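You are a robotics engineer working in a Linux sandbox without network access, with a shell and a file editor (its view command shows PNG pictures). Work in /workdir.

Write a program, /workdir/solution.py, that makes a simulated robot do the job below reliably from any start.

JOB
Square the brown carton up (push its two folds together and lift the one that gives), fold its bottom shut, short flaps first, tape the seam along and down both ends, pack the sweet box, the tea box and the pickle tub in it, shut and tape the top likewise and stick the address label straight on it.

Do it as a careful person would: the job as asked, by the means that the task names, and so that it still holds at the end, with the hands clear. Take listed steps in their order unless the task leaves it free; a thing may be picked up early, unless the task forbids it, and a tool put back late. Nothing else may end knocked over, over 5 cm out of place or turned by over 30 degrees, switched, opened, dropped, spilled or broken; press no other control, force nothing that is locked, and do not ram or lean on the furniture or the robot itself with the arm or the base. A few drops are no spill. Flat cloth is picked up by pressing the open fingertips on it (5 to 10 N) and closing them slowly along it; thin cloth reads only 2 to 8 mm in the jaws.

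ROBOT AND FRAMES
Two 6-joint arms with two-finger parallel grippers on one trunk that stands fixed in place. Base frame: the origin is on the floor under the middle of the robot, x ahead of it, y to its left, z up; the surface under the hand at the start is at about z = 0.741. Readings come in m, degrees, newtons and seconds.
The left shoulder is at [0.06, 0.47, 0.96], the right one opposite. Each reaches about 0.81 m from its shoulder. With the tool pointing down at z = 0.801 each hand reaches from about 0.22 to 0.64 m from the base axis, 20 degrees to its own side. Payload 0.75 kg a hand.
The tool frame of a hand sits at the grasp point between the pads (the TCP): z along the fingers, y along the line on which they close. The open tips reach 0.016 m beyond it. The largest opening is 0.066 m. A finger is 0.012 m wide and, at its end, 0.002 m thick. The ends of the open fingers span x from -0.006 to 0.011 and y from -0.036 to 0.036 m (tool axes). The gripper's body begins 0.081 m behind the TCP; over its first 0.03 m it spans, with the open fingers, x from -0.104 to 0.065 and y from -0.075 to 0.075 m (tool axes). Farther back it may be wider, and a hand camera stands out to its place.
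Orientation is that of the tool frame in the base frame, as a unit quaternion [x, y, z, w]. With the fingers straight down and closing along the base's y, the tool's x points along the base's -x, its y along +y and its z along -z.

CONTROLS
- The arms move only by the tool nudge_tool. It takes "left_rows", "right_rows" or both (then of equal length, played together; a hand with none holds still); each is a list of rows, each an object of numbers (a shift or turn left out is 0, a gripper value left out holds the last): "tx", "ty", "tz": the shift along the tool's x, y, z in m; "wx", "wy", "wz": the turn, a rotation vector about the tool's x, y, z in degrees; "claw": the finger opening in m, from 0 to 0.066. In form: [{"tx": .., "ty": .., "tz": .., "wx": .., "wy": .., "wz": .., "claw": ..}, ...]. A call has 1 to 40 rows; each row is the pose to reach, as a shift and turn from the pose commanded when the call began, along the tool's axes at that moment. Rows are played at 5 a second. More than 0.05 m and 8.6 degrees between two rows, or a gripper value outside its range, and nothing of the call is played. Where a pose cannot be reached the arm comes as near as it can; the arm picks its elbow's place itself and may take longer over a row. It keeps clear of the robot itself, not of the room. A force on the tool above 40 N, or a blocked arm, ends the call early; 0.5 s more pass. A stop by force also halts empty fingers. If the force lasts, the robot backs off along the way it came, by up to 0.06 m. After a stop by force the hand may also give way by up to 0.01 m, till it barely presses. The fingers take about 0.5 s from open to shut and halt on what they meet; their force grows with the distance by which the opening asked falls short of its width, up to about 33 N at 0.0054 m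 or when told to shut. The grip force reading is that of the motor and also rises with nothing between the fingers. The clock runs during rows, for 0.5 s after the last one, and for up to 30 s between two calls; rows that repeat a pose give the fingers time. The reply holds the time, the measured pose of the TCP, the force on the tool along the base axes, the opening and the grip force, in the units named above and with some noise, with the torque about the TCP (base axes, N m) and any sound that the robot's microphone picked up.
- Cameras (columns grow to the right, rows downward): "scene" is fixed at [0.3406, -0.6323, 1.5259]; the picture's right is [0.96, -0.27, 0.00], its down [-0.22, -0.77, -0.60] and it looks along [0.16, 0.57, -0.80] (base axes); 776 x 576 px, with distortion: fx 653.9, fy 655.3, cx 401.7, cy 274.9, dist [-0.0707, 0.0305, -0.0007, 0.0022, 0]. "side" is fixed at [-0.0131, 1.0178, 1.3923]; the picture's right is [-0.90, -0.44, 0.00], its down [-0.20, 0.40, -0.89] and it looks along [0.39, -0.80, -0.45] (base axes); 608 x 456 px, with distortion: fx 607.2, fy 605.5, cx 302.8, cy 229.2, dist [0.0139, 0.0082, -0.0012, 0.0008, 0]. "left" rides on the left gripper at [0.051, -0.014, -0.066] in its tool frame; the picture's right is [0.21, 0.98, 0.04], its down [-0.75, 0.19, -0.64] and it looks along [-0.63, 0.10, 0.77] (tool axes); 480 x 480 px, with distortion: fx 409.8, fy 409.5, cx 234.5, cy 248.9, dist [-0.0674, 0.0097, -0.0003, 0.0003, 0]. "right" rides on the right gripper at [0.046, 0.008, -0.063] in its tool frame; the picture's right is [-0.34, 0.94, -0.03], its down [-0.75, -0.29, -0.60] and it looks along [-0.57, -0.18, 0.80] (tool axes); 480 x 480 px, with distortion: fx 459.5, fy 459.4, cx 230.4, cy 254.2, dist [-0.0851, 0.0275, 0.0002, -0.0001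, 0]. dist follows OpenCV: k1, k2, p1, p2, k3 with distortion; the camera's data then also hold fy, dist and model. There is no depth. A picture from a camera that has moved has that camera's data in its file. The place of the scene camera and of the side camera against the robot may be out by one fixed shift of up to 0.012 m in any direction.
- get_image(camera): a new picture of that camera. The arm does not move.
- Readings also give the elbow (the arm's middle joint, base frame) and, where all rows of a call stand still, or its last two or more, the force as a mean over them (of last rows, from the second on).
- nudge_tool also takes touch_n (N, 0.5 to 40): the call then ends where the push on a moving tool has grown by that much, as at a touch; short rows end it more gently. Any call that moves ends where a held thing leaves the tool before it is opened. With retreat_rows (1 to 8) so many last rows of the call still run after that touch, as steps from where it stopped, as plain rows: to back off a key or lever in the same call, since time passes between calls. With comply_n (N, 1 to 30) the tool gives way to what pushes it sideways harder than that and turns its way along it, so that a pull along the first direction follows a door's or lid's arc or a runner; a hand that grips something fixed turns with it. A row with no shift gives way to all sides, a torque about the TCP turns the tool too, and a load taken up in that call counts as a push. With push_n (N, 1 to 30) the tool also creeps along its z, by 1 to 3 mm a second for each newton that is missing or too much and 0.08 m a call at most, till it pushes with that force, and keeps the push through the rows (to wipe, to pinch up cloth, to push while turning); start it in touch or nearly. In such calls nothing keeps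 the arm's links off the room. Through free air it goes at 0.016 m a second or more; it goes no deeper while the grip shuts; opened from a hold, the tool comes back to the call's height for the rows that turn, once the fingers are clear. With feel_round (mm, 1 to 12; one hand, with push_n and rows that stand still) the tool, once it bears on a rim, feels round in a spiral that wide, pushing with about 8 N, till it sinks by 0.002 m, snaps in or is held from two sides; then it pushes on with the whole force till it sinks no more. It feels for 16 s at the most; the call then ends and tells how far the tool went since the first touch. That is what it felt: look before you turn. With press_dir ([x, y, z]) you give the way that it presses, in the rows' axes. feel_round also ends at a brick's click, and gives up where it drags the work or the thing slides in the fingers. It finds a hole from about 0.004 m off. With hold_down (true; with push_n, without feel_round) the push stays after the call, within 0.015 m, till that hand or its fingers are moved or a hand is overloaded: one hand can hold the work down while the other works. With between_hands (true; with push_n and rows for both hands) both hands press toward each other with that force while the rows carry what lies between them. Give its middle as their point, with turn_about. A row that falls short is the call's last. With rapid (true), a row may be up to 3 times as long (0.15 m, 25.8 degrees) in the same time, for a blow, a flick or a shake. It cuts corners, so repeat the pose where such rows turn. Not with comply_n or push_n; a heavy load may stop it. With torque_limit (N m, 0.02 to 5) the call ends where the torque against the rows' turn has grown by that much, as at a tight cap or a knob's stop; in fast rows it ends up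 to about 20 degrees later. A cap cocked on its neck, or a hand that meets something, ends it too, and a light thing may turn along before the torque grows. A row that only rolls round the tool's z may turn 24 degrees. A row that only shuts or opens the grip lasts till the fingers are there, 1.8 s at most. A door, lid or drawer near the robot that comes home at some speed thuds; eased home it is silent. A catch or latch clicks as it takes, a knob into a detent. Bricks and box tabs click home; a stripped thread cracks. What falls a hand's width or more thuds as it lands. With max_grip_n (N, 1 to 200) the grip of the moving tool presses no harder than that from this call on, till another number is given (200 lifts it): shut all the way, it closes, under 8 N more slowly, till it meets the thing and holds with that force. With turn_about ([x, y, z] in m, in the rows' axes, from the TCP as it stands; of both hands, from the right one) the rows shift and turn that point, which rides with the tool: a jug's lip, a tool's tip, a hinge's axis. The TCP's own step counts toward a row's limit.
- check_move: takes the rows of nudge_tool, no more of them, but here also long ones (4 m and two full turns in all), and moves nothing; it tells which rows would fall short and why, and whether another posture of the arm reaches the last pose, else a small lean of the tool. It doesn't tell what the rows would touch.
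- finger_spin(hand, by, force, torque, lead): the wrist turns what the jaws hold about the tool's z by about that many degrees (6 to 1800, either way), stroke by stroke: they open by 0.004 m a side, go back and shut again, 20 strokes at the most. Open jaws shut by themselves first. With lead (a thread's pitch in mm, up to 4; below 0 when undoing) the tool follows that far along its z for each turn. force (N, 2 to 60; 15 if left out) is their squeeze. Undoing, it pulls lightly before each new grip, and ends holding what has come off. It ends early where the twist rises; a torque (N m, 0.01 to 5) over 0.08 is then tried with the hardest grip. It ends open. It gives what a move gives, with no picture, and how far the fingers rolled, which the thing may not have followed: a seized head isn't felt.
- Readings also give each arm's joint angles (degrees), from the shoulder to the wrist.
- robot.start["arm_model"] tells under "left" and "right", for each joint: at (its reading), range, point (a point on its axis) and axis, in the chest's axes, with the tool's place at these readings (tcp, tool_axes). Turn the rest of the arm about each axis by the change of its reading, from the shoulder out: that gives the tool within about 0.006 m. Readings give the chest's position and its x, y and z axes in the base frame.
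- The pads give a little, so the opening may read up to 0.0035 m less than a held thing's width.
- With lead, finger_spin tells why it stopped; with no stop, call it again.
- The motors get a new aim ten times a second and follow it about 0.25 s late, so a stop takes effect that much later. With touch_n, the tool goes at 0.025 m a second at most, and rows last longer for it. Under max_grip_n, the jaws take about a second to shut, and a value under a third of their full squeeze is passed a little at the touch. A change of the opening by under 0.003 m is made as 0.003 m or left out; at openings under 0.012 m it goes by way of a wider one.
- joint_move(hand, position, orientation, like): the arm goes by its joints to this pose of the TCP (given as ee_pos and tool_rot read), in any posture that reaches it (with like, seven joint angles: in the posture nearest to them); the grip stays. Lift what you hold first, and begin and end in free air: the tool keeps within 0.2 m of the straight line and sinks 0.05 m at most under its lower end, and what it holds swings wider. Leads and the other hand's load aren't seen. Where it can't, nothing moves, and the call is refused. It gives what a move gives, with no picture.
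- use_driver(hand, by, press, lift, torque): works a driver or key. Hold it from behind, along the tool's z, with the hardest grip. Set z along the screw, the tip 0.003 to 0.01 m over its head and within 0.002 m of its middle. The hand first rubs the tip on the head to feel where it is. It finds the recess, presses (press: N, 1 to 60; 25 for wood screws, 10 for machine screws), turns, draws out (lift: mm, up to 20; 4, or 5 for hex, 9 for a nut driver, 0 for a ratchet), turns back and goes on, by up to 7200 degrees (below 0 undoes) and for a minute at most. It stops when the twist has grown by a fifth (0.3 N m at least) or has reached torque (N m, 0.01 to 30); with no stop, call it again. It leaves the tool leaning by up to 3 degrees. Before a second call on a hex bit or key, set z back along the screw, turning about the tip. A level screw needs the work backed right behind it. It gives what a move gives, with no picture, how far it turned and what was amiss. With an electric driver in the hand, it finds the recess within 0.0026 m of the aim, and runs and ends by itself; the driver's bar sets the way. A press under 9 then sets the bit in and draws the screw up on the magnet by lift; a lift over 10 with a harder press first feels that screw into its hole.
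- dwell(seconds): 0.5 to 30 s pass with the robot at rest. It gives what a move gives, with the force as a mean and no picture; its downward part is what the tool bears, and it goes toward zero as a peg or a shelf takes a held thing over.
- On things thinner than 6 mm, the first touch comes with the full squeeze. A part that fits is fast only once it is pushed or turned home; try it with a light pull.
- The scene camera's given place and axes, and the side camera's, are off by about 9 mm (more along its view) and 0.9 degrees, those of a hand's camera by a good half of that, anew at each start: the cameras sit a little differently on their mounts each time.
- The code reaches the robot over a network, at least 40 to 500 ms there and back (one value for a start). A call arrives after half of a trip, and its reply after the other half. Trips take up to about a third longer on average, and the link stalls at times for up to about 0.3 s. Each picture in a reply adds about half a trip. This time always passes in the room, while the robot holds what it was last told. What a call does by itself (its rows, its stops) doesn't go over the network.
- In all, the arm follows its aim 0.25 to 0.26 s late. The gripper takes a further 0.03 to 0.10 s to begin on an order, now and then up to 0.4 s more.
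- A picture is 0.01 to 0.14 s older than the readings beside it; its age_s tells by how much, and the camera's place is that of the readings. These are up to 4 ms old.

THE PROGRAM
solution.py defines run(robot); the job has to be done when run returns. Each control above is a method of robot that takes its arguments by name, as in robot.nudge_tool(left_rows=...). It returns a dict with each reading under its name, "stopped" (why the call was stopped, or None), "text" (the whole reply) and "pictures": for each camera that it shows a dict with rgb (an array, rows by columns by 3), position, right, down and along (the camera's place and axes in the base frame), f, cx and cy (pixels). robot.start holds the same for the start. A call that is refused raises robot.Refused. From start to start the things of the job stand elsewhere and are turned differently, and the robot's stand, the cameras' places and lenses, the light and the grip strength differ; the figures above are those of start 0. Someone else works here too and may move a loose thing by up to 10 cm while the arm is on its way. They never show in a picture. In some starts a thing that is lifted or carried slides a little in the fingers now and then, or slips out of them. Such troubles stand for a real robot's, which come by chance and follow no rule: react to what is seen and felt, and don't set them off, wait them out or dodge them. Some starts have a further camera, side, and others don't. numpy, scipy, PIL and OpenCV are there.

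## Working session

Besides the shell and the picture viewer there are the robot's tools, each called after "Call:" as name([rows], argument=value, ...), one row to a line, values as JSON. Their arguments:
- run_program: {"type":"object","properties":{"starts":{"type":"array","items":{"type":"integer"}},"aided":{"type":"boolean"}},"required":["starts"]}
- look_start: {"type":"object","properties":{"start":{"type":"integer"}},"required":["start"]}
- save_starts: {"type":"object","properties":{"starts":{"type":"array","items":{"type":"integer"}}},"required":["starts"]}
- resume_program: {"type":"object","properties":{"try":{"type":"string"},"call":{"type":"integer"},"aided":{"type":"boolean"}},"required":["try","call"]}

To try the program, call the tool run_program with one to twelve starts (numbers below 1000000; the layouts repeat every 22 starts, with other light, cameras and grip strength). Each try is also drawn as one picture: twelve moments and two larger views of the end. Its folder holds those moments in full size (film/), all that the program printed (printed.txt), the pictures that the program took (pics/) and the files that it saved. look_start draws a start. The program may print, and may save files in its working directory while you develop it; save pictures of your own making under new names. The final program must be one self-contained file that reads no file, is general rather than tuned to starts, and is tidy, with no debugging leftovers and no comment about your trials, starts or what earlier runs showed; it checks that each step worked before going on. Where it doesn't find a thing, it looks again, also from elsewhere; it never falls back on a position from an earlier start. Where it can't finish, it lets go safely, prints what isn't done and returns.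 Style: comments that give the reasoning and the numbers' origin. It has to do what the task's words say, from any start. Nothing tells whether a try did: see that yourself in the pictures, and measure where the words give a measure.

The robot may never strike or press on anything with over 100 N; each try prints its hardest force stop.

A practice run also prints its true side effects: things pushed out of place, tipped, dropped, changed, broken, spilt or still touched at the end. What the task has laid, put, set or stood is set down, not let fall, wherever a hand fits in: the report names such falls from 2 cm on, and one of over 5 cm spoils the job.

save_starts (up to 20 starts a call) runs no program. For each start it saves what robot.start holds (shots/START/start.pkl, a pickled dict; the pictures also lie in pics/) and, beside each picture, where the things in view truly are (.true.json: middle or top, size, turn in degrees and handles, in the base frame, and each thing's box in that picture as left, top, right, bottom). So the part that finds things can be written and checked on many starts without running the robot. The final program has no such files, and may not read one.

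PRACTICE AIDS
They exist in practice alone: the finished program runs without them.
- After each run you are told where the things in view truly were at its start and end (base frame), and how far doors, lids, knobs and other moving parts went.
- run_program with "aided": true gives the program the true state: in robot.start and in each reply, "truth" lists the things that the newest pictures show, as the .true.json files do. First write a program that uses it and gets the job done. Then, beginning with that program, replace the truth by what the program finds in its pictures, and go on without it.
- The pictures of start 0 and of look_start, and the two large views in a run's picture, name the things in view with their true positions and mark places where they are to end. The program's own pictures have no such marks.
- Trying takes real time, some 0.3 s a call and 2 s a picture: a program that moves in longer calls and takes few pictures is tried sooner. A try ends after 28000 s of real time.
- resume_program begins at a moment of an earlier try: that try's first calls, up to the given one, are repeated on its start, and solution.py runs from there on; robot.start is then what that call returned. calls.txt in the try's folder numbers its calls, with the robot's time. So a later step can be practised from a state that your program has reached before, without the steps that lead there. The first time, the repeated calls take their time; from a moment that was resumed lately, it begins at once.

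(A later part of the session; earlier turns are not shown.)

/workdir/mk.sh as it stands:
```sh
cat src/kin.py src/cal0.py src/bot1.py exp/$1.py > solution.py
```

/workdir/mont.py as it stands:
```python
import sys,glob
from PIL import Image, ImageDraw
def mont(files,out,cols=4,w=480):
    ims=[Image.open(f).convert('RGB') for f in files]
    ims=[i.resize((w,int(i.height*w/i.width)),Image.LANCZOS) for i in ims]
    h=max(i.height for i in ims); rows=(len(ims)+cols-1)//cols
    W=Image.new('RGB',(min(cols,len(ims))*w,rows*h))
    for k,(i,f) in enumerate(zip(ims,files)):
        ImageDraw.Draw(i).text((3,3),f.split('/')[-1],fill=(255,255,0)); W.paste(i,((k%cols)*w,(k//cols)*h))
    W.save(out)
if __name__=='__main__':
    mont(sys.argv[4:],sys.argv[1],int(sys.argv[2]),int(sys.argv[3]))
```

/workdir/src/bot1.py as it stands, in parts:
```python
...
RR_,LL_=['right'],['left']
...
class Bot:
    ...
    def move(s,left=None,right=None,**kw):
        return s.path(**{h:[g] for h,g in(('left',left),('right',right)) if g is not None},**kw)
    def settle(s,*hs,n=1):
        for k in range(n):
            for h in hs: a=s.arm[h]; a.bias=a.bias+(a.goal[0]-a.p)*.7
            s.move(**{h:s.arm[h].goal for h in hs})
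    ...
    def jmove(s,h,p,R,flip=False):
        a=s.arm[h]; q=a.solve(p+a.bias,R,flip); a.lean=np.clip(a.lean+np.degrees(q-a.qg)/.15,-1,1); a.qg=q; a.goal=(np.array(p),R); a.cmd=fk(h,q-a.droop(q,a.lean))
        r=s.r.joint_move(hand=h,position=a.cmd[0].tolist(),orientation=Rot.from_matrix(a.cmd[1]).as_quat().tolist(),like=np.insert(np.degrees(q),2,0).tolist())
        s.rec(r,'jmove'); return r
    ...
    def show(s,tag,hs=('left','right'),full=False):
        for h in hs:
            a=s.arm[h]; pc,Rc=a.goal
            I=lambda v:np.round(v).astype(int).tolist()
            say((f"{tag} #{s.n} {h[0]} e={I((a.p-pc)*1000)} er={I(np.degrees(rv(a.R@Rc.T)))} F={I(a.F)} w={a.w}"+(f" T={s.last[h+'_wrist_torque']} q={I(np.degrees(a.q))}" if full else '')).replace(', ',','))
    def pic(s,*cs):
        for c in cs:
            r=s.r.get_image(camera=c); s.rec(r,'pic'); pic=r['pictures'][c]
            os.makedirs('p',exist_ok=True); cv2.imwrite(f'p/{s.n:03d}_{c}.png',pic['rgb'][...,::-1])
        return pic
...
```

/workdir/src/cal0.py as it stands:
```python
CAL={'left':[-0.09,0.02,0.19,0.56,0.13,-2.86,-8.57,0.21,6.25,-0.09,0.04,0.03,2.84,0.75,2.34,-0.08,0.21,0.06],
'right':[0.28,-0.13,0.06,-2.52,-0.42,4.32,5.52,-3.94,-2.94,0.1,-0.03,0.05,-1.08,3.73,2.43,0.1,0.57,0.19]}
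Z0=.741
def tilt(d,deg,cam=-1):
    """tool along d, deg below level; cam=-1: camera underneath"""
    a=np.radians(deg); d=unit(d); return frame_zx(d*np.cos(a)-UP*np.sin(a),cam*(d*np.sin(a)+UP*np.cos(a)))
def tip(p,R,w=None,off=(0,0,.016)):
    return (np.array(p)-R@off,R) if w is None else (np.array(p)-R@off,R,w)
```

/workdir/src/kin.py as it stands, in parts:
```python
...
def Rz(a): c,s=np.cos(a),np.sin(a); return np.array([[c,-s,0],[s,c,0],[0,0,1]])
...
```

View /workdir/v/a.png

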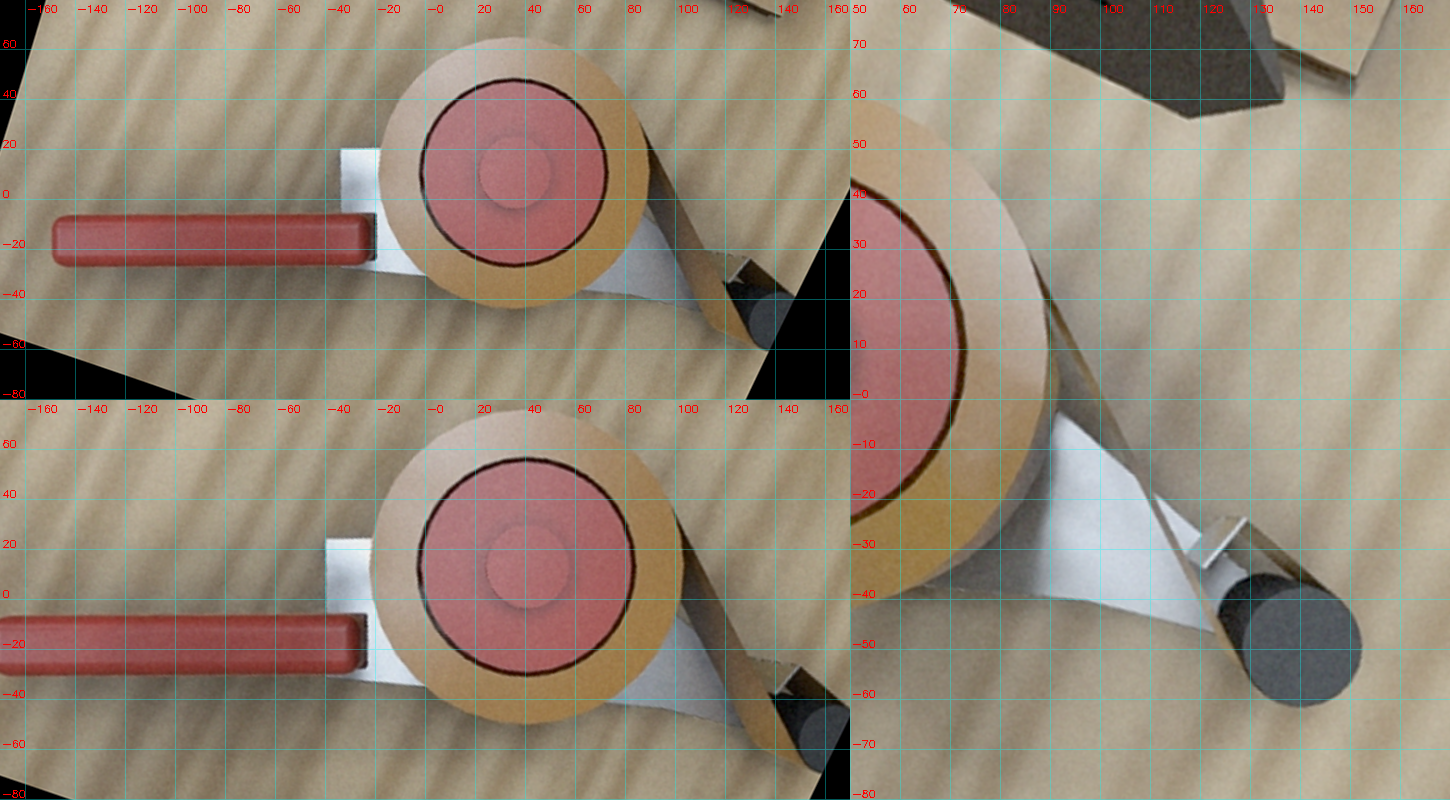

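```bash
cd /workdir
cat >> src/cal0.py <<'E'
def cframe(b):
    c=b.truth['brown carton']; A=Rz(np.radians(c['yaw'])); o=np.r_[c['centre'][:2],Z0]
    return (lambda x,y,z:o+A@[x,y,z]),A[:,0],A[:,1]
def wall(b):
    T={t['name']:t for t in b.log[-1]['truth']}
    for n in('left','right'):
        if f'brown carton {n} wall' in T: return T[f'brown carton {n} wall']['now']
    return 180-T['brown carton back wall']['now']
E
cat > exp/e5.py <<'E'
def main(b):
    P,a,u=cframe(b)
    RL=tilt(a,72,1); RR=tilt(-a,60); CL=(.011,0,.016); CR=(-.001,0,.016)
    b.jmove('right',*tip(P(.275,0,.15),RR))
    b.jmove('left',*tip(P(-.11,0,.15),RL)); b.pic('scene')
    b.move(left=tip(P(-.109,0,.012),RL,None,CL),right=tip(P(.265,0,.015),RR,None,CR),hold=3); b.show('above'); b.settle('left','right'); b.show('settled')
    b.move(left=tip(P(-.109,0,-.002),RL,None,CL),hold=2); b.show('down',LL_)
    for z in(.013,.011,.009,.007):
        P,a,u=cframe(b)
        b.move(right=tip(P(.265,0,z),RR,None,CR),hold=2); b.settle('right'); b.show(f'z{z}',RR_)
        for x,l in((.245,0),(.24,0),(.24,.01),(.23,.01),(.22,.01),(.21,.01),(.21,.02)):
            b.move(right=tip(P(x,0,z+l),RR,None,CR),step=.005,hold=1); b.show(f'{x} {l} {wall(b)} {b.truth["brown carton"]["centre"]}',RR_)
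            if wall(b)>4: break
        b.show('',LL_)
        if wall(b)>4: break
        b.move(right=tip(P(.265,0,z),RR,None,CR),step=.01)
    b.pic('left','right','scene')
E
sh mk.sh e5
```

```text
(no output)
```

Call:
run_program(starts=[0], aided=true)

```text
start 0: the program ran to its end; ended at 68 s after 49 calls; force stops 0; side effects: parcel is still touched; picture: runs/006_start0/film.png
truly, at the start (base frame, m): brown carton middle [0.477, -0.1, 0.743], turned -93.0 degrees; sweet box middle [0.367, 0.255, 0.76], turned -28.0 degrees; brown carton inside top [0.432, -0.098, 0.82], turned -93.0 degrees; tea box middle [0.37, 0.083, 0.762], turned 177.0 degrees; pickle tub middle [0.48, 0.294, 0.761], turned -135.0 degrees; address label middle [0.605, 0.148, 0.816], turned -93.0 degrees; brown carton left bottom flap middle [0.394, -0.066, 0.75], turned to 0.0 degrees (shut 90.0, open 0.0); brown carton front bottom flap middle [0.388, -0.096, 0.743], turned to 0.0 degrees (shut 90.0, open 0.0); brown carton back bottom flap middle [0.38, -0.245, 0.752], turned to 0.0 degrees (shut 90.0, open 0.0); brown carton left wall middle [0.478, -0.07, 0.75], turned to 2.0 degrees (shut 90.0, open 0.0); brown carton right bottom flap middle [0.383, -0.276, 0.746], turned to -0.0 degrees (shut 90.0, open 0.0); brown carton back wall middle [0.469, -0.25, 0.752], turned to 178.0 degrees (shut 90.0, open 0.0); brown carton right wall middle [0.467, -0.28, 0.746], turned to 2.0 degrees (shut 90.0, open 0.0); brown carton left top flap middle [0.563, -0.075, 0.75], turned to 0.0 degrees (shut 90.0, open 0.0); brown carton front top flap middle [0.566, -0.105, 0.743], turned to 0.0 degrees (shut 90.0, open 0.0); brown carton back top flap middle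 [0.558, -0.255, 0.752], turned to 0.0 degrees (shut 90.0, open 0.0)
truly, at the end (base frame, m): brown carton middle [0.477, -0.094, 0.747], turned -92.0 degrees; sweet box middle [0.367, 0.255, 0.76], turned -28.0 degrees; brown carton inside top [0.433, -0.095, 0.823], turned -92.0 degrees; tea box middle [0.37, 0.083, 0.762], turned 177.0 degrees; pickle tub middle [0.48, 0.294, 0.761], turned -135.0 degrees; address label middle [0.605, 0.148, 0.816], turned -93.0 degrees; brown carton left wall middle [0.479, -0.064, 0.754], turned to 2.0 degrees (shut 90.0, open 0.0); brown carton right wall middle [0.471, -0.274, 0.743], turned to 2.0 degrees (shut 90.0, open 0.0); red tape gun middle [0.467, -0.494, 0.77], turned 21.0 degrees; brown carton left top flap middle [0.563, -0.068, 0.754], turned to 0.0 degrees (shut 90.0, open 0.0); brown carton back wall middle [0.472, -0.244, 0.751], turned to 178.0 degrees (shut 90.0, open 0.0); brown carton left bottom flap middle [0.394, -0.061, 0.754], turned to 0.0 degrees (shut 90.0, open 0.0); brown carton right top flap middle [0.555, -0.277, 0.743], turned to -0.0 degrees (shut 90.0, open 0.0); brown carton front top flap middle [0.566, -0.098, 0.747], turned to -0.0 degrees (shut 90.0, open 0.0); brown carton front bottom flap middle [0.389, -0.091, 0.747], turned to -0.0 degrees (shut 90.0, open 0.0); brown carton back top flap middle [0.56, -0.248, 0.751], turned to 0.0 degrees (shut 90.0, open 0.0)
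truly, parts that move: brown carton left bottom flap turns from 90 (shut) to 0 (open) degrees: 0 at the start, 0 to 0 on the way, 0 at the end; brown carton front bottom flap turns from 90 (shut) to 0 (open) degrees: 0 at the start, 0 to 0 on the way, -0 at the end; brown carton back bottom flap turns from 90 (shut) to 0 (open) degrees: 0 at the start, 0 to 0 on the way, 0 at the end; brown carton left wall turns from 90 (shut) to 0 (open) degrees: 2 at the start, 2 to 2 on the way, 2 at the end; brown carton right bottom flap turns from 90 (shut) to 0 (open) degrees: -0 at the start, -0 to -0 on the way, -0 at the end; brown carton back wall turns from 90 (shut) to 0 (open) degrees: 178 at the start, 178 to 178 on the way, 178 at the end; brown carton right wall turns from 90 (shut) to 0 (open) degrees: 2 at the start, 2 to 2 on the way, 2 at the end; brown carton left top flap turns from 90 (shut) to 0 (open) degrees: 0 at the start, 0 to 0 on the way, 0 at the end
```

```bash
cd /workdir; R=$(ls -d runs/* | tail -1); cat $R/log.txt; python3 mont.py v/a.png 3 480 $(ls $R/p/*|tail -3)
```

```text
above #4 l e=[-1,-1,2] er=[0,0,0] F=[0,-2,1] w=0.066
above #4 r e=[2,0,0] er=[0,0,0] F=[0,-1,3] w=0.066
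settled #5 l e=[-1,-1,-1] er=[0,0,0] F=[1,-1,2] w=0.066
settled #5 r e=[1,0,-1] er=[0,0,0] F=[4,0,2] w=0.066
down #6 l e=[0,0,7] er=[0,0,0] F=[-13,12,12] w=0.066
z0.013 #8 r e=[0,1,1] er=[0,-1,0] F=[1,0,3] w=0.0659
0.245 0 2.0 [0.478,-0.097,0.745] #9 r e=[-3,-2,-1] er=[0,0,0] F=[-2,-1,2] w=0.066
0.24 0 2.0 [0.476,-0.095,0.746] #10 r e=[-3,-3,-1] er=[0,0,0] F=[-5,-1,2] w=0.066
0.24 0.01 2.0 [0.476,-0.095,0.746] #11 r e=[-3,-2,-3] er=[0,1,0] F=[0,0,-4] w=0.066
0.23 0.01 2.0 [0.476,-0.095,0.746] #12 r e=[-2,-2,-3] er=[0,0,-1] F=[2,0,-4] w=0.066
0.22 0.01 2.0 [0.476,-0.095,0.746] #13 r e=[-1,-1,-1] er=[0,0,0] F=[-2,-1,-1] w=0.066
0.21 0.01 2.0 [0.476,-0.095,0.746] #14 r e=[1,-2,2] er=[0,0,-1] F=[-3,0,0] w=0.066
0.21 0.02 2.0 [0.476,-0.095,0.746] #15 r e=[-1,-1,-1] er=[0,0,0] F=[1,-1,-5] w=0.066
 #15 l e=[1,-1,7] er=[-1,0,0] F=[-8,8,9] w=0.066
z0.011 #18 r e=[-2,0,0] er=[0,0,0] F=[-3,1,4] w=0.066
0.245 0 2.0 [0.477,-0.094,0.747] #19 r e=[0,-6,-2] er=[0,0,-1] F=[-4,-5,4] w=0.066
0.24 0 2.0 [0.477,-0.094,0.747] #20 r e=[1,-11,-1] er=[0,0,-1] F=[-6,-5,4] w=0.066
0.24 0.01 2.0 [0.477,-0.094,0.747] #21 r e=[-1,0,-3] er=[0,0,0] F=[1,0,-3] w=0.066
0.23 0.01 2.0 [0.477,-0.094,0.747] #22 r e=[-1,-3,-2] er=[0,0,0] F=[0,-1,-3] w=0.066
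0.22 0.01 2.0 [0.477,-0.094,0.747] #23 r e=[1,-1,-1] er=[0,0,0] F=[-2,0,0] w=0.066
0.21 0.01 2.0 [0.477,-0.094,0.747] #24 r e=[3,0,1] er=[0,-1,0] F=[-1,-1,1] w=0.066
0.21 0.02 2.0 [0.477,-0.094,0.747] #25 r e=[2,0,-2] er=[0,0,0] F=[2,1,-4] w=0.066
 #25 l e=[2,-1,7] er=[-1,0,0] F=[-7,8,10] w=0.066
z0.009 #28 r e=[-1,1,0] er=[0,0,0] F=[-4,0,2] w=0.066
0.245 0 2.0 [0.477,-0.094,0.747] #29 r e=[1,-8,-1] er=[0,0,-1] F=[-8,-5,4] w=0.066
0.24 0 2.0 [0.477,-0.094,0.747] #30 r e=[2,-13,-1] er=[0,0,-1] F=[-7,-7,6] w=0.066
0.24 0.01 2.0 [0.477,-0.094,0.747] #31 r e=[1,-1,-2] er=[0,0,0] F=[2,-1,-3] w=0.066
0.23 0.01 2.0 [0.477,-0.094,0.747] #32 r e=[0,-2,-1] er=[0,0,0] F=[-2,-1,-2] w=0.066
0.22 0.01 2.0 [0.477,-0.094,0.747] #33 r e=[1,-2,0] er=[0,0,0] F=[-2,0,0] w=0.066
0.21 0.01 2.0 [0.477,-0.094,0.747] #34 r e=[3,-2,2] er=[0,-1,0] F=[-4,-2,2] w=0.066
0.21 0.02 2.0 [0.477,-0.094,0.747] #35 r e=[0,-1,-3] er=[0,0,0] F=[-1,-1,-4] w=0.066
 #35 l e=[2,-1,7] er=[-1,0,0] F=[-8,8,9] w=0.066
z0.007 #38 r e=[0,0,0] er=[0,0,0] F=[-2,1,4] w=0.066
0.245 0 2.0 [0.478,-0.094,0.747] #39 r e=[1,-12,-1] er=[0,0,-1] F=[-4,-6,6] w=0.066
0.24 0 2.0 [0.478,-0.094,0.747] #40 r e=[2,-16,-1] er=[0,0,-2] F=[-8,-8,6] w=0.066
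0.24 0.01 2.0 [0.477,-0.094,0.747] #41 r e=[-2,-1,-4] er=[0,1,0] F=[1,0,-3] w=0.066
0.23 0.01 2.0 [0.477,-0.094,0.747] #42 r e=[-1,-3,-2] er=[0,0,0] F=[0,0,-2] w=0.066
0.22 0.01 2.0 [0.477,-0.094,0.747] #43 r e=[1,-2,-1] er=[0,0,0] F=[-1,-1,-2] w=0.066
0.21 0.01 2.0 [0.477,-0.094,0.747] #44 r e=[1,-2,0] er=[0,0,0] F=[-2,-1,0] w=0.066
0.21 0.02 2.0 [0.477,-0.094,0.747] #45 r e=[0,-1,-1] er=[0,0,0] F=[-1,0,-4] w=0.066
 #45 l e=[2,-1,7] er=[-1,0,0] F=[-10,8,9] w=0.066
real 88
```

View /workdir/v/a.png

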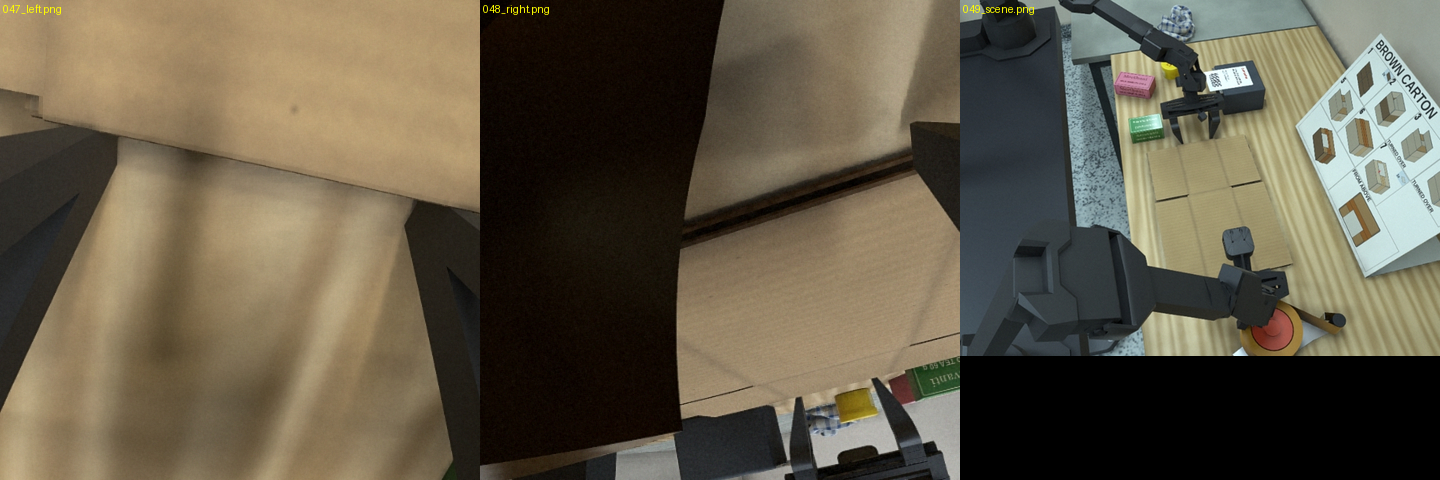

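```bash
cd /workdir && ls && cat mk.sh && wc src/* exp/* an/*
```

```text
an
exp
mk.sh
mont.py
pics
res.py
runs
shots
solution.py
src
start0
v
cat src/kin.py src/cal0.py src/bot1.py exp/$1.py > solution.py
    59    171   2800 src/base0.py
    78    262   4198 src/bot0.py
   122    442   6893 src/bot1.py
    16     64    912 src/cal0.py
    43    138   2213 src/kin.py
    30     60   1753 exp/e1.py
    25     79   1470 exp/e2.py
    27     67   1595 exp/e3.py
    21     56   1248 exp/e4.py
    17     41   1001 exp/e5.py
  2480  11654 421302 an/003_start0_cams.pkl
  2633  11797 419059 an/003_start5_cams.pkl
    29     97   2302 an/errmodel.py
    21     48   1338 an/fing.py
    75    232   5086 an/flatfit.py
    21     55   1609 an/lib.py
     4     29   1113 an/scene_err.pkl
    30    125   1920 an/shotcam.py
    24     69   1085 an/stiff.py
    55    199   3459 an/truecam.py
  5810  25685 882356 total
```

```bash
cd /workdir && cat src/kin.py src/cal0.py src/bot1.py
```

```text
import numpy as np, cv2, pickle, time, os
from scipy.spatial.transform import Rotation as Rot

UP = np.array([0., 0., 1.])
def unit(v):
    v=np.asarray(v,float); return v/np.linalg.norm(v)
def frame(z,y):
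    z=unit(z); y=np.asarray(y,float); y=unit(y-z*(y@z)); return np.column_stack([np.cross(y,z),y,z])
def frame_zx(z,x):
    z=unit(z); x=np.asarray(x,float); x=unit(x-z*(x@z)); return np.column_stack([x,np.cross(z,x),z])
def rot(axis,deg): return Rot.from_rotvec(unit(axis)*np.radians(deg)).as_matrix()
def rv(R): return Rot.from_matrix(R).as_rotvec()
def Rv(w): return Rot.from_rotvec(w).as_matrix()
SIDE={'left':1.,'right':-1.}
UPPER,FORE,HAND,CRANK=np.hypot(.3,.06),.3,.2,np.arctan2(.06,.3)
LO=np.radians([-175,-104,2,-175,-105,-175]); HI=np.radians([175,70,178,175,126,175])
def shoulder(h): return np.array([.06,.47*SIDE[h],.96])
def Ry(a): c,s=np.cos(a),np.sin(a); return np.array([[c,0,s],[0,1,0],[-s,0,c]])
def Rz(a): c,s=np.cos(a),np.sin(a); return np.array([[c,-s,0],[s,c,0],[0,0,1]])
def chain(h,q):
    s=-SIDE[h]; p=shoulder(h); pts=[];ax=[]
    R=Rz(s*q[0]); pts+=[p,p]; ax+=[s*UP,R[:,1]]
    R=R@Ry(q[1]); p=p+R@[.06,0,.3]; pts.append(p); ax.append(R[:,1])
    R=R@Ry(q[2]); p=p+R@[0,0,FORE]; pts+=[p,p,p]; ax.append(s*R[:,2])
    R=R@Rz(s*q[3]); ax.append(R[:,1])
    R=R@Ry(q[4]); ax.append(s*R[:,2])
    R=R@Rz(s*q[5]); p=p+R@[0,0,HAND]
    return p,R,np.array(pts),np.array(ax)
def fk(h,q): return chain(h,q)[:2]
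def jac(h,q):
    p,R,pts,ax=chain(h,q); return np.vstack([np.cross(ax,p-pts).T,ax.T])
def wrap(a): return (a+np.pi)%(2*np.pi)-np.pi
def ik(h,p,R,flip=False):
    s=-SIDE[h]; w=p-HAND*R[:,2]-shoulder(h); d=np.linalg.norm(w)
    if d>UPPER+FORE-1e-4 or d<.06: return None
    az=np.arctan2(w[1],w[0]); el=np.arctan2(np.hypot(w[0],w[1]),w[2])
    a=np.arccos((UPPER**2+d*d-FORE**2)/(2*UPPER*d)); b=np.arccos((FORE**2+d*d-UPPER**2)/(2*FORE*d))
    q1=el-a-CRANK; q2=el+b-q1
    M=(Rz(az)@Ry(q1+q2)).T@R
    q4=np.arccos(np.clip(M[2,2],-1,1)); q3=np.arctan2(M[1,2],M[0,2]); q5=np.arctan2(M[2,1],-M[2,0])
    if flip: q4=-q4; q3=wrap(q3+np.pi); q5=wrap(q5+np.pi)
    return np.array([s*az,q1,q2,s*q3,q4,s*q5])
def joints(r,h): return np.radians(np.delete(r[h+'_joint angles'],2))
CAL={'left':[-0.09,0.02,0.19,0.56,0.13,-2.86,-8.57,0.21,6.25,-0.09,0.04,0.03,2.84,0.75,2.34,-0.08,0.21,0.06],
'right':[0.28,-0.13,0.06,-2.52,-0.42,4.32,5.52,-3.94,-2.94,0.1,-0.03,0.05,-1.08,3.73,2.43,0.1,0.57,0.19]}
Z0=.741
def tilt(d,deg,cam=-1):
    """tool along d, deg below level; cam=-1: camera underneath"""
    a=np.radians(deg); d=unit(d); return frame_zx(d*np.cos(a)-UP*np.sin(a),cam*(d*np.sin(a)+UP*np.cos(a)))
def tip(p,R,w=None,off=(0,0,.016)):
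    return (np.array(p)-R@off,R) if w is None else (np.array(p)-R@off,R,w)
def cframe(b):
    c=b.truth['brown carton']; A=Rz(np.radians(c['yaw'])); o=np.r_[c['centre'][:2],Z0]
    return (lambda x,y,z:o+A@[x,y,z]),A[:,0],A[:,1]
def wall(b):
    T={t['name']:t for t in b.log[-1]['truth']}
    for n in('left','right'):
        if f'brown carton {n} wall' in T: return T[f'brown carton {n} wall']['now']
    return 180-T['brown carton back wall']['now']
def grav(h,q):
    p,R,pts,ax=chain(h,q); t=np.zeros(6)
    for m,c,n in((.8,pts[1]+(pts[2]-pts[1])*.7,2),(.7,pts[2]+(pts[3]-pts[2])*.6,3),(.8,pts[3]+R@[-.012,0,.085],6)):
        t[:n]+=(np.cross(c-pts[:n],-UP*9.81*m)*ax[:n]).sum(1)
    return t
LOG=open('log.txt','w')
RR_,LL_=['right'],['left']
def say(*a):
    print(*a,file=LOG); LOG.flush()
class Arm:
    def __init__(s,h,cal):
        s.h=h; s.cal=np.array(cal,float); s.lean=np.zeros(6); s.bias=np.zeros(3); s.flip=False
    def true(s,q):
        z=s.cal; p,R=fk(s.h,q+np.radians(z[:6])); B=Rv(np.radians(z[15:18]))
        return shoulder(s.h)+B@(p-shoulder(s.h))+z[12:15]/1e3,B@R
    def solve(s,p,R,flip=None):
        z=s.cal; B=Rv(np.radians(z[15:18]))
        q=ik(s.h,shoulder(s.h)+B.T@(p-z[12:15]/1e3-shoulder(s.h)),B.T@R,s.flip if flip is None else flip)
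        return None if q is None else q-np.radians(z[:6])
    def droop(s,q,lean):
        g=grav(s.h,q)
        return np.radians(g*[0,.16,.13,1.,.15,0]-.8*lean*[.25,.15+.08*abs(g[1]),.45,.2,.17,.3])
    def read(s,r):
        s.q=joints(r,s.h); p,s.R=s.true(s.q); s.p=p+r[s.h+'_ee_pos']-fk(s.h,s.q)[0]
        s.F=np.array(r[s.h+'_ft_force']); s.w=r[s.h+'_width']; s.flip=s.q[4]<0
    def resync(s):
        s.goal=(s.p.copy(),s.R.copy()); s.qg=s.q.copy()
class Bot:
    def __init__(s,robot):
        s.r=robot; s.log=[]; s.truth={}; s.n=0
        s.arm={h:Arm(h,CAL[h]) for h in SIDE}; s.L=s.arm['left']; s.R=s.arm['right']
        s.fresh=robot.start.get('time')==0
        s.last=robot.start
        s.rec(robot.start if s.fresh else robot.dwell(seconds=.5),'start')
        for h,a in s.arm.items():
            a.resync(); a.cmd=(np.array(s.last[h+'_ee_pos']),fk(h,a.q)[1])
        if s.fresh: s.n=0
        else:
            st=pickle.load(open('/workdir/resume.pkl','rb')); s.n=st['n']+1; s.truth={**st['truth_all'],**s.truth}
            for h,a in s.arm.items():
                for k in('cmd','goal','qg','lean','bias'): setattr(a,k,st['arms'][h][k])
    def rec(s,r,kind):
        s.n+=1
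        for x in r.get('truth') or []: s.truth[x['name']]=x
        if 'time' in r:
            s.last=r
            for a in s.arm.values(): a.read(r)
        import copy
        s.log.append(dict(n=s.n,kind=kind,arms={h:copy.deepcopy(a.__dict__) for h,a in s.arm.items()},last={k:v for k,v in s.last.items() if k not in('pictures','truth')},truth=r.get('truth'),truth_all=dict(s.truth),pictures=r.get('pictures'),stopped=r['stopped']))
    def save(s): pickle.dump(s.log,open('log.pkl','wb'))
    def rows(s,h,path,ff=True):
        a=s.arm[h]; p0,R0=a.cmd; out=[]
        for p,R,c in path:
            qs=[a.solve(p+a.bias,R,f) for f in(False,True)]
            if qs[0] is None: raise RuntimeError(f'out of reach {h} {p}')
            q=min(qs,key=lambda q:abs(q-a.qg).sum())
            if (q<LO).any() or (q>HI).any() or abs(q-a.qg).max()>.6: say('UNREACH',h,p.round(3),np.degrees(q).round(),np.degrees(a.qg).round())
            a.lean=np.clip(a.lean+np.degrees(q-a.qg)/.4,-1,1)*ff; a.qg=q; a.goal=(p,R)
            a.cmd=pc,Rc=fk(h,q-a.droop(q,a.lean))
            d=dict(zip(('tx','ty','tz','wx','wy','wz'),map(float,[*R0.T@(pc-p0),*np.degrees(rv(R0.T@Rc))])))
            if c is not None: d['claw']=float(c)
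            out.append(d)
        return out
    def play(s,paths,ff=True,**kw):
        n=len(next(iter(paths.values())))
        for i in range(0,n,40):
            r=s.r.nudge_tool(**{h+'_rows':s.rows(h,p[i:i+40],ff) for h,p in paths.items()},**kw)
            extra=[l for l in r['text'].split('\n') if l.split(':')[0] not in s.log[0]['last'] and not any(k in l for k in('allow a turn','mean force','stops so far','stopped in'))]
            if extra: say('TEXT',extra)
            if r['stopped']:
                say('STOP',r['stopped'])
                for h in paths:
                    a=s.arm[h]; a.read(r); a.resync(); a.cmd=fk(h,a.q-a.droop(a.q,a.lean*0))
            s.rec(r,'move')
            if r['stopped']: break
        return r
    def path(s,step=.03,ang=7,n=1,hold=0,opts={},**ways):
        cur={h:(*s.arm[h].goal,None) for h in ways}; paths={h:[] for h in ways}
        for i in range(len(next(iter(ways.values())))):
            m=n
            for h in ways:
                g=ways[h][i]; m=max(m,int(np.ceil(np.linalg.norm(g[0]-cur[h][0])/step)),int(np.ceil(np.degrees(np.linalg.norm(rv(cur[h][1].T@g[1])))/ang)))
            for h in ways:
                g=ways[h][i]; p0,R0=cur[h][:2]; w=rv(R0.T@g[1])
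                paths[h]+=[(p0+(g[0]-p0)*k/m,R0@Rv(w*k/m),g[2] if len(g)>2 else None) for k in range(1,m+1)]; cur[h]=(np.array(g[0]),g[1])
        for h in ways: paths[h]+=[paths[h][-1]]*hold
        return s.play(paths,**opts)
    def move(s,left=None,right=None,**kw):
        return s.path(**{h:[g] for h,g in(('left',left),('right',right)) if g is not None},**kw)
    def settle(s,*hs,n=1):
        for k in range(n):
            for h in hs: a=s.arm[h]; a.bias=a.bias+(a.goal[0]-a.p)*.7
            s.move(**{h:s.arm[h].goal for h in hs})
    def grip(s,h,w,**opts): return s.move(**{h:(*s.arm[h].goal,w)},hold=2,opts=opts)
    def jmove(s,h,p,R,flip=False):
        a=s.arm[h]; q=a.solve(p+a.bias,R,flip); a.lean=np.clip(a.lean+np.degrees(q-a.qg)/.15,-1,1); a.qg=q; a.goal=(np.array(p),R); a.cmd=fk(h,q-a.droop(q,a.lean))
        r=s.r.joint_move(hand=h,position=a.cmd[0].tolist(),orientation=Rot.from_matrix(a.cmd[1]).as_quat().tolist(),like=np.insert(np.degrees(q),2,0).tolist())
        s.rec(r,'jmove'); return r
    def dwell(s,t):
        r=s.r.dwell(seconds=t); s.rec(r,'dwell'); return r
    def show(s,tag,hs=('left','right'),full=False):
        for h in hs:
            a=s.arm[h]; pc,Rc=a.goal
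            I=lambda v:np.round(v).astype(int).tolist()
            say((f"{tag} #{s.n} {h[0]} e={I((a.p-pc)*1000)} er={I(np.degrees(rv(a.R@Rc.T)))} F={I(a.F)} w={a.w}"+(f" T={s.last[h+'_wrist_torque']} q={I(np.degrees(a.q))}" if full else '')).replace(', ',','))
    def pic(s,*cs):
        for c in cs:
            r=s.r.get_image(camera=c); s.rec(r,'pic'); pic=r['pictures'][c]
            os.makedirs('p',exist_ok=True); cv2.imwrite(f'p/{s.n:03d}_{c}.png',pic['rgb'][...,::-1])
        return pic
    def carton(s,tag=''):
        T={t['name']:t for t in s.log[-1]['truth']}; c=s.truth['brown carton']
        g=lambda n: T.get('brown carton '+n,{}).get('now','?')
        say(f"{tag} #{s.n} CARTON {c['centre']} yaw {c.get('yaw')} tilt {c.get('tilt')} wall {g('right wall')} {g('left wall')} botLRFB {[g(n+' bottom flap') for n in('left','right','front','back')]} top {[g(n+' top flap') for n in('left','right','front','back')]}".replace('.0,',',').replace("'",""))
def run(robot):
    b=Bot(robot); t0=time.time()
    try: main(b)
    finally:
        b.save(); say('real',round(time.time()-t0))
def park(h):
    d=rot(UP,-SIDE[h]*10)@[1,0,0]
    return shoulder(h)+d*.3+UP*.08, frame_zx(-UP,-d)
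```

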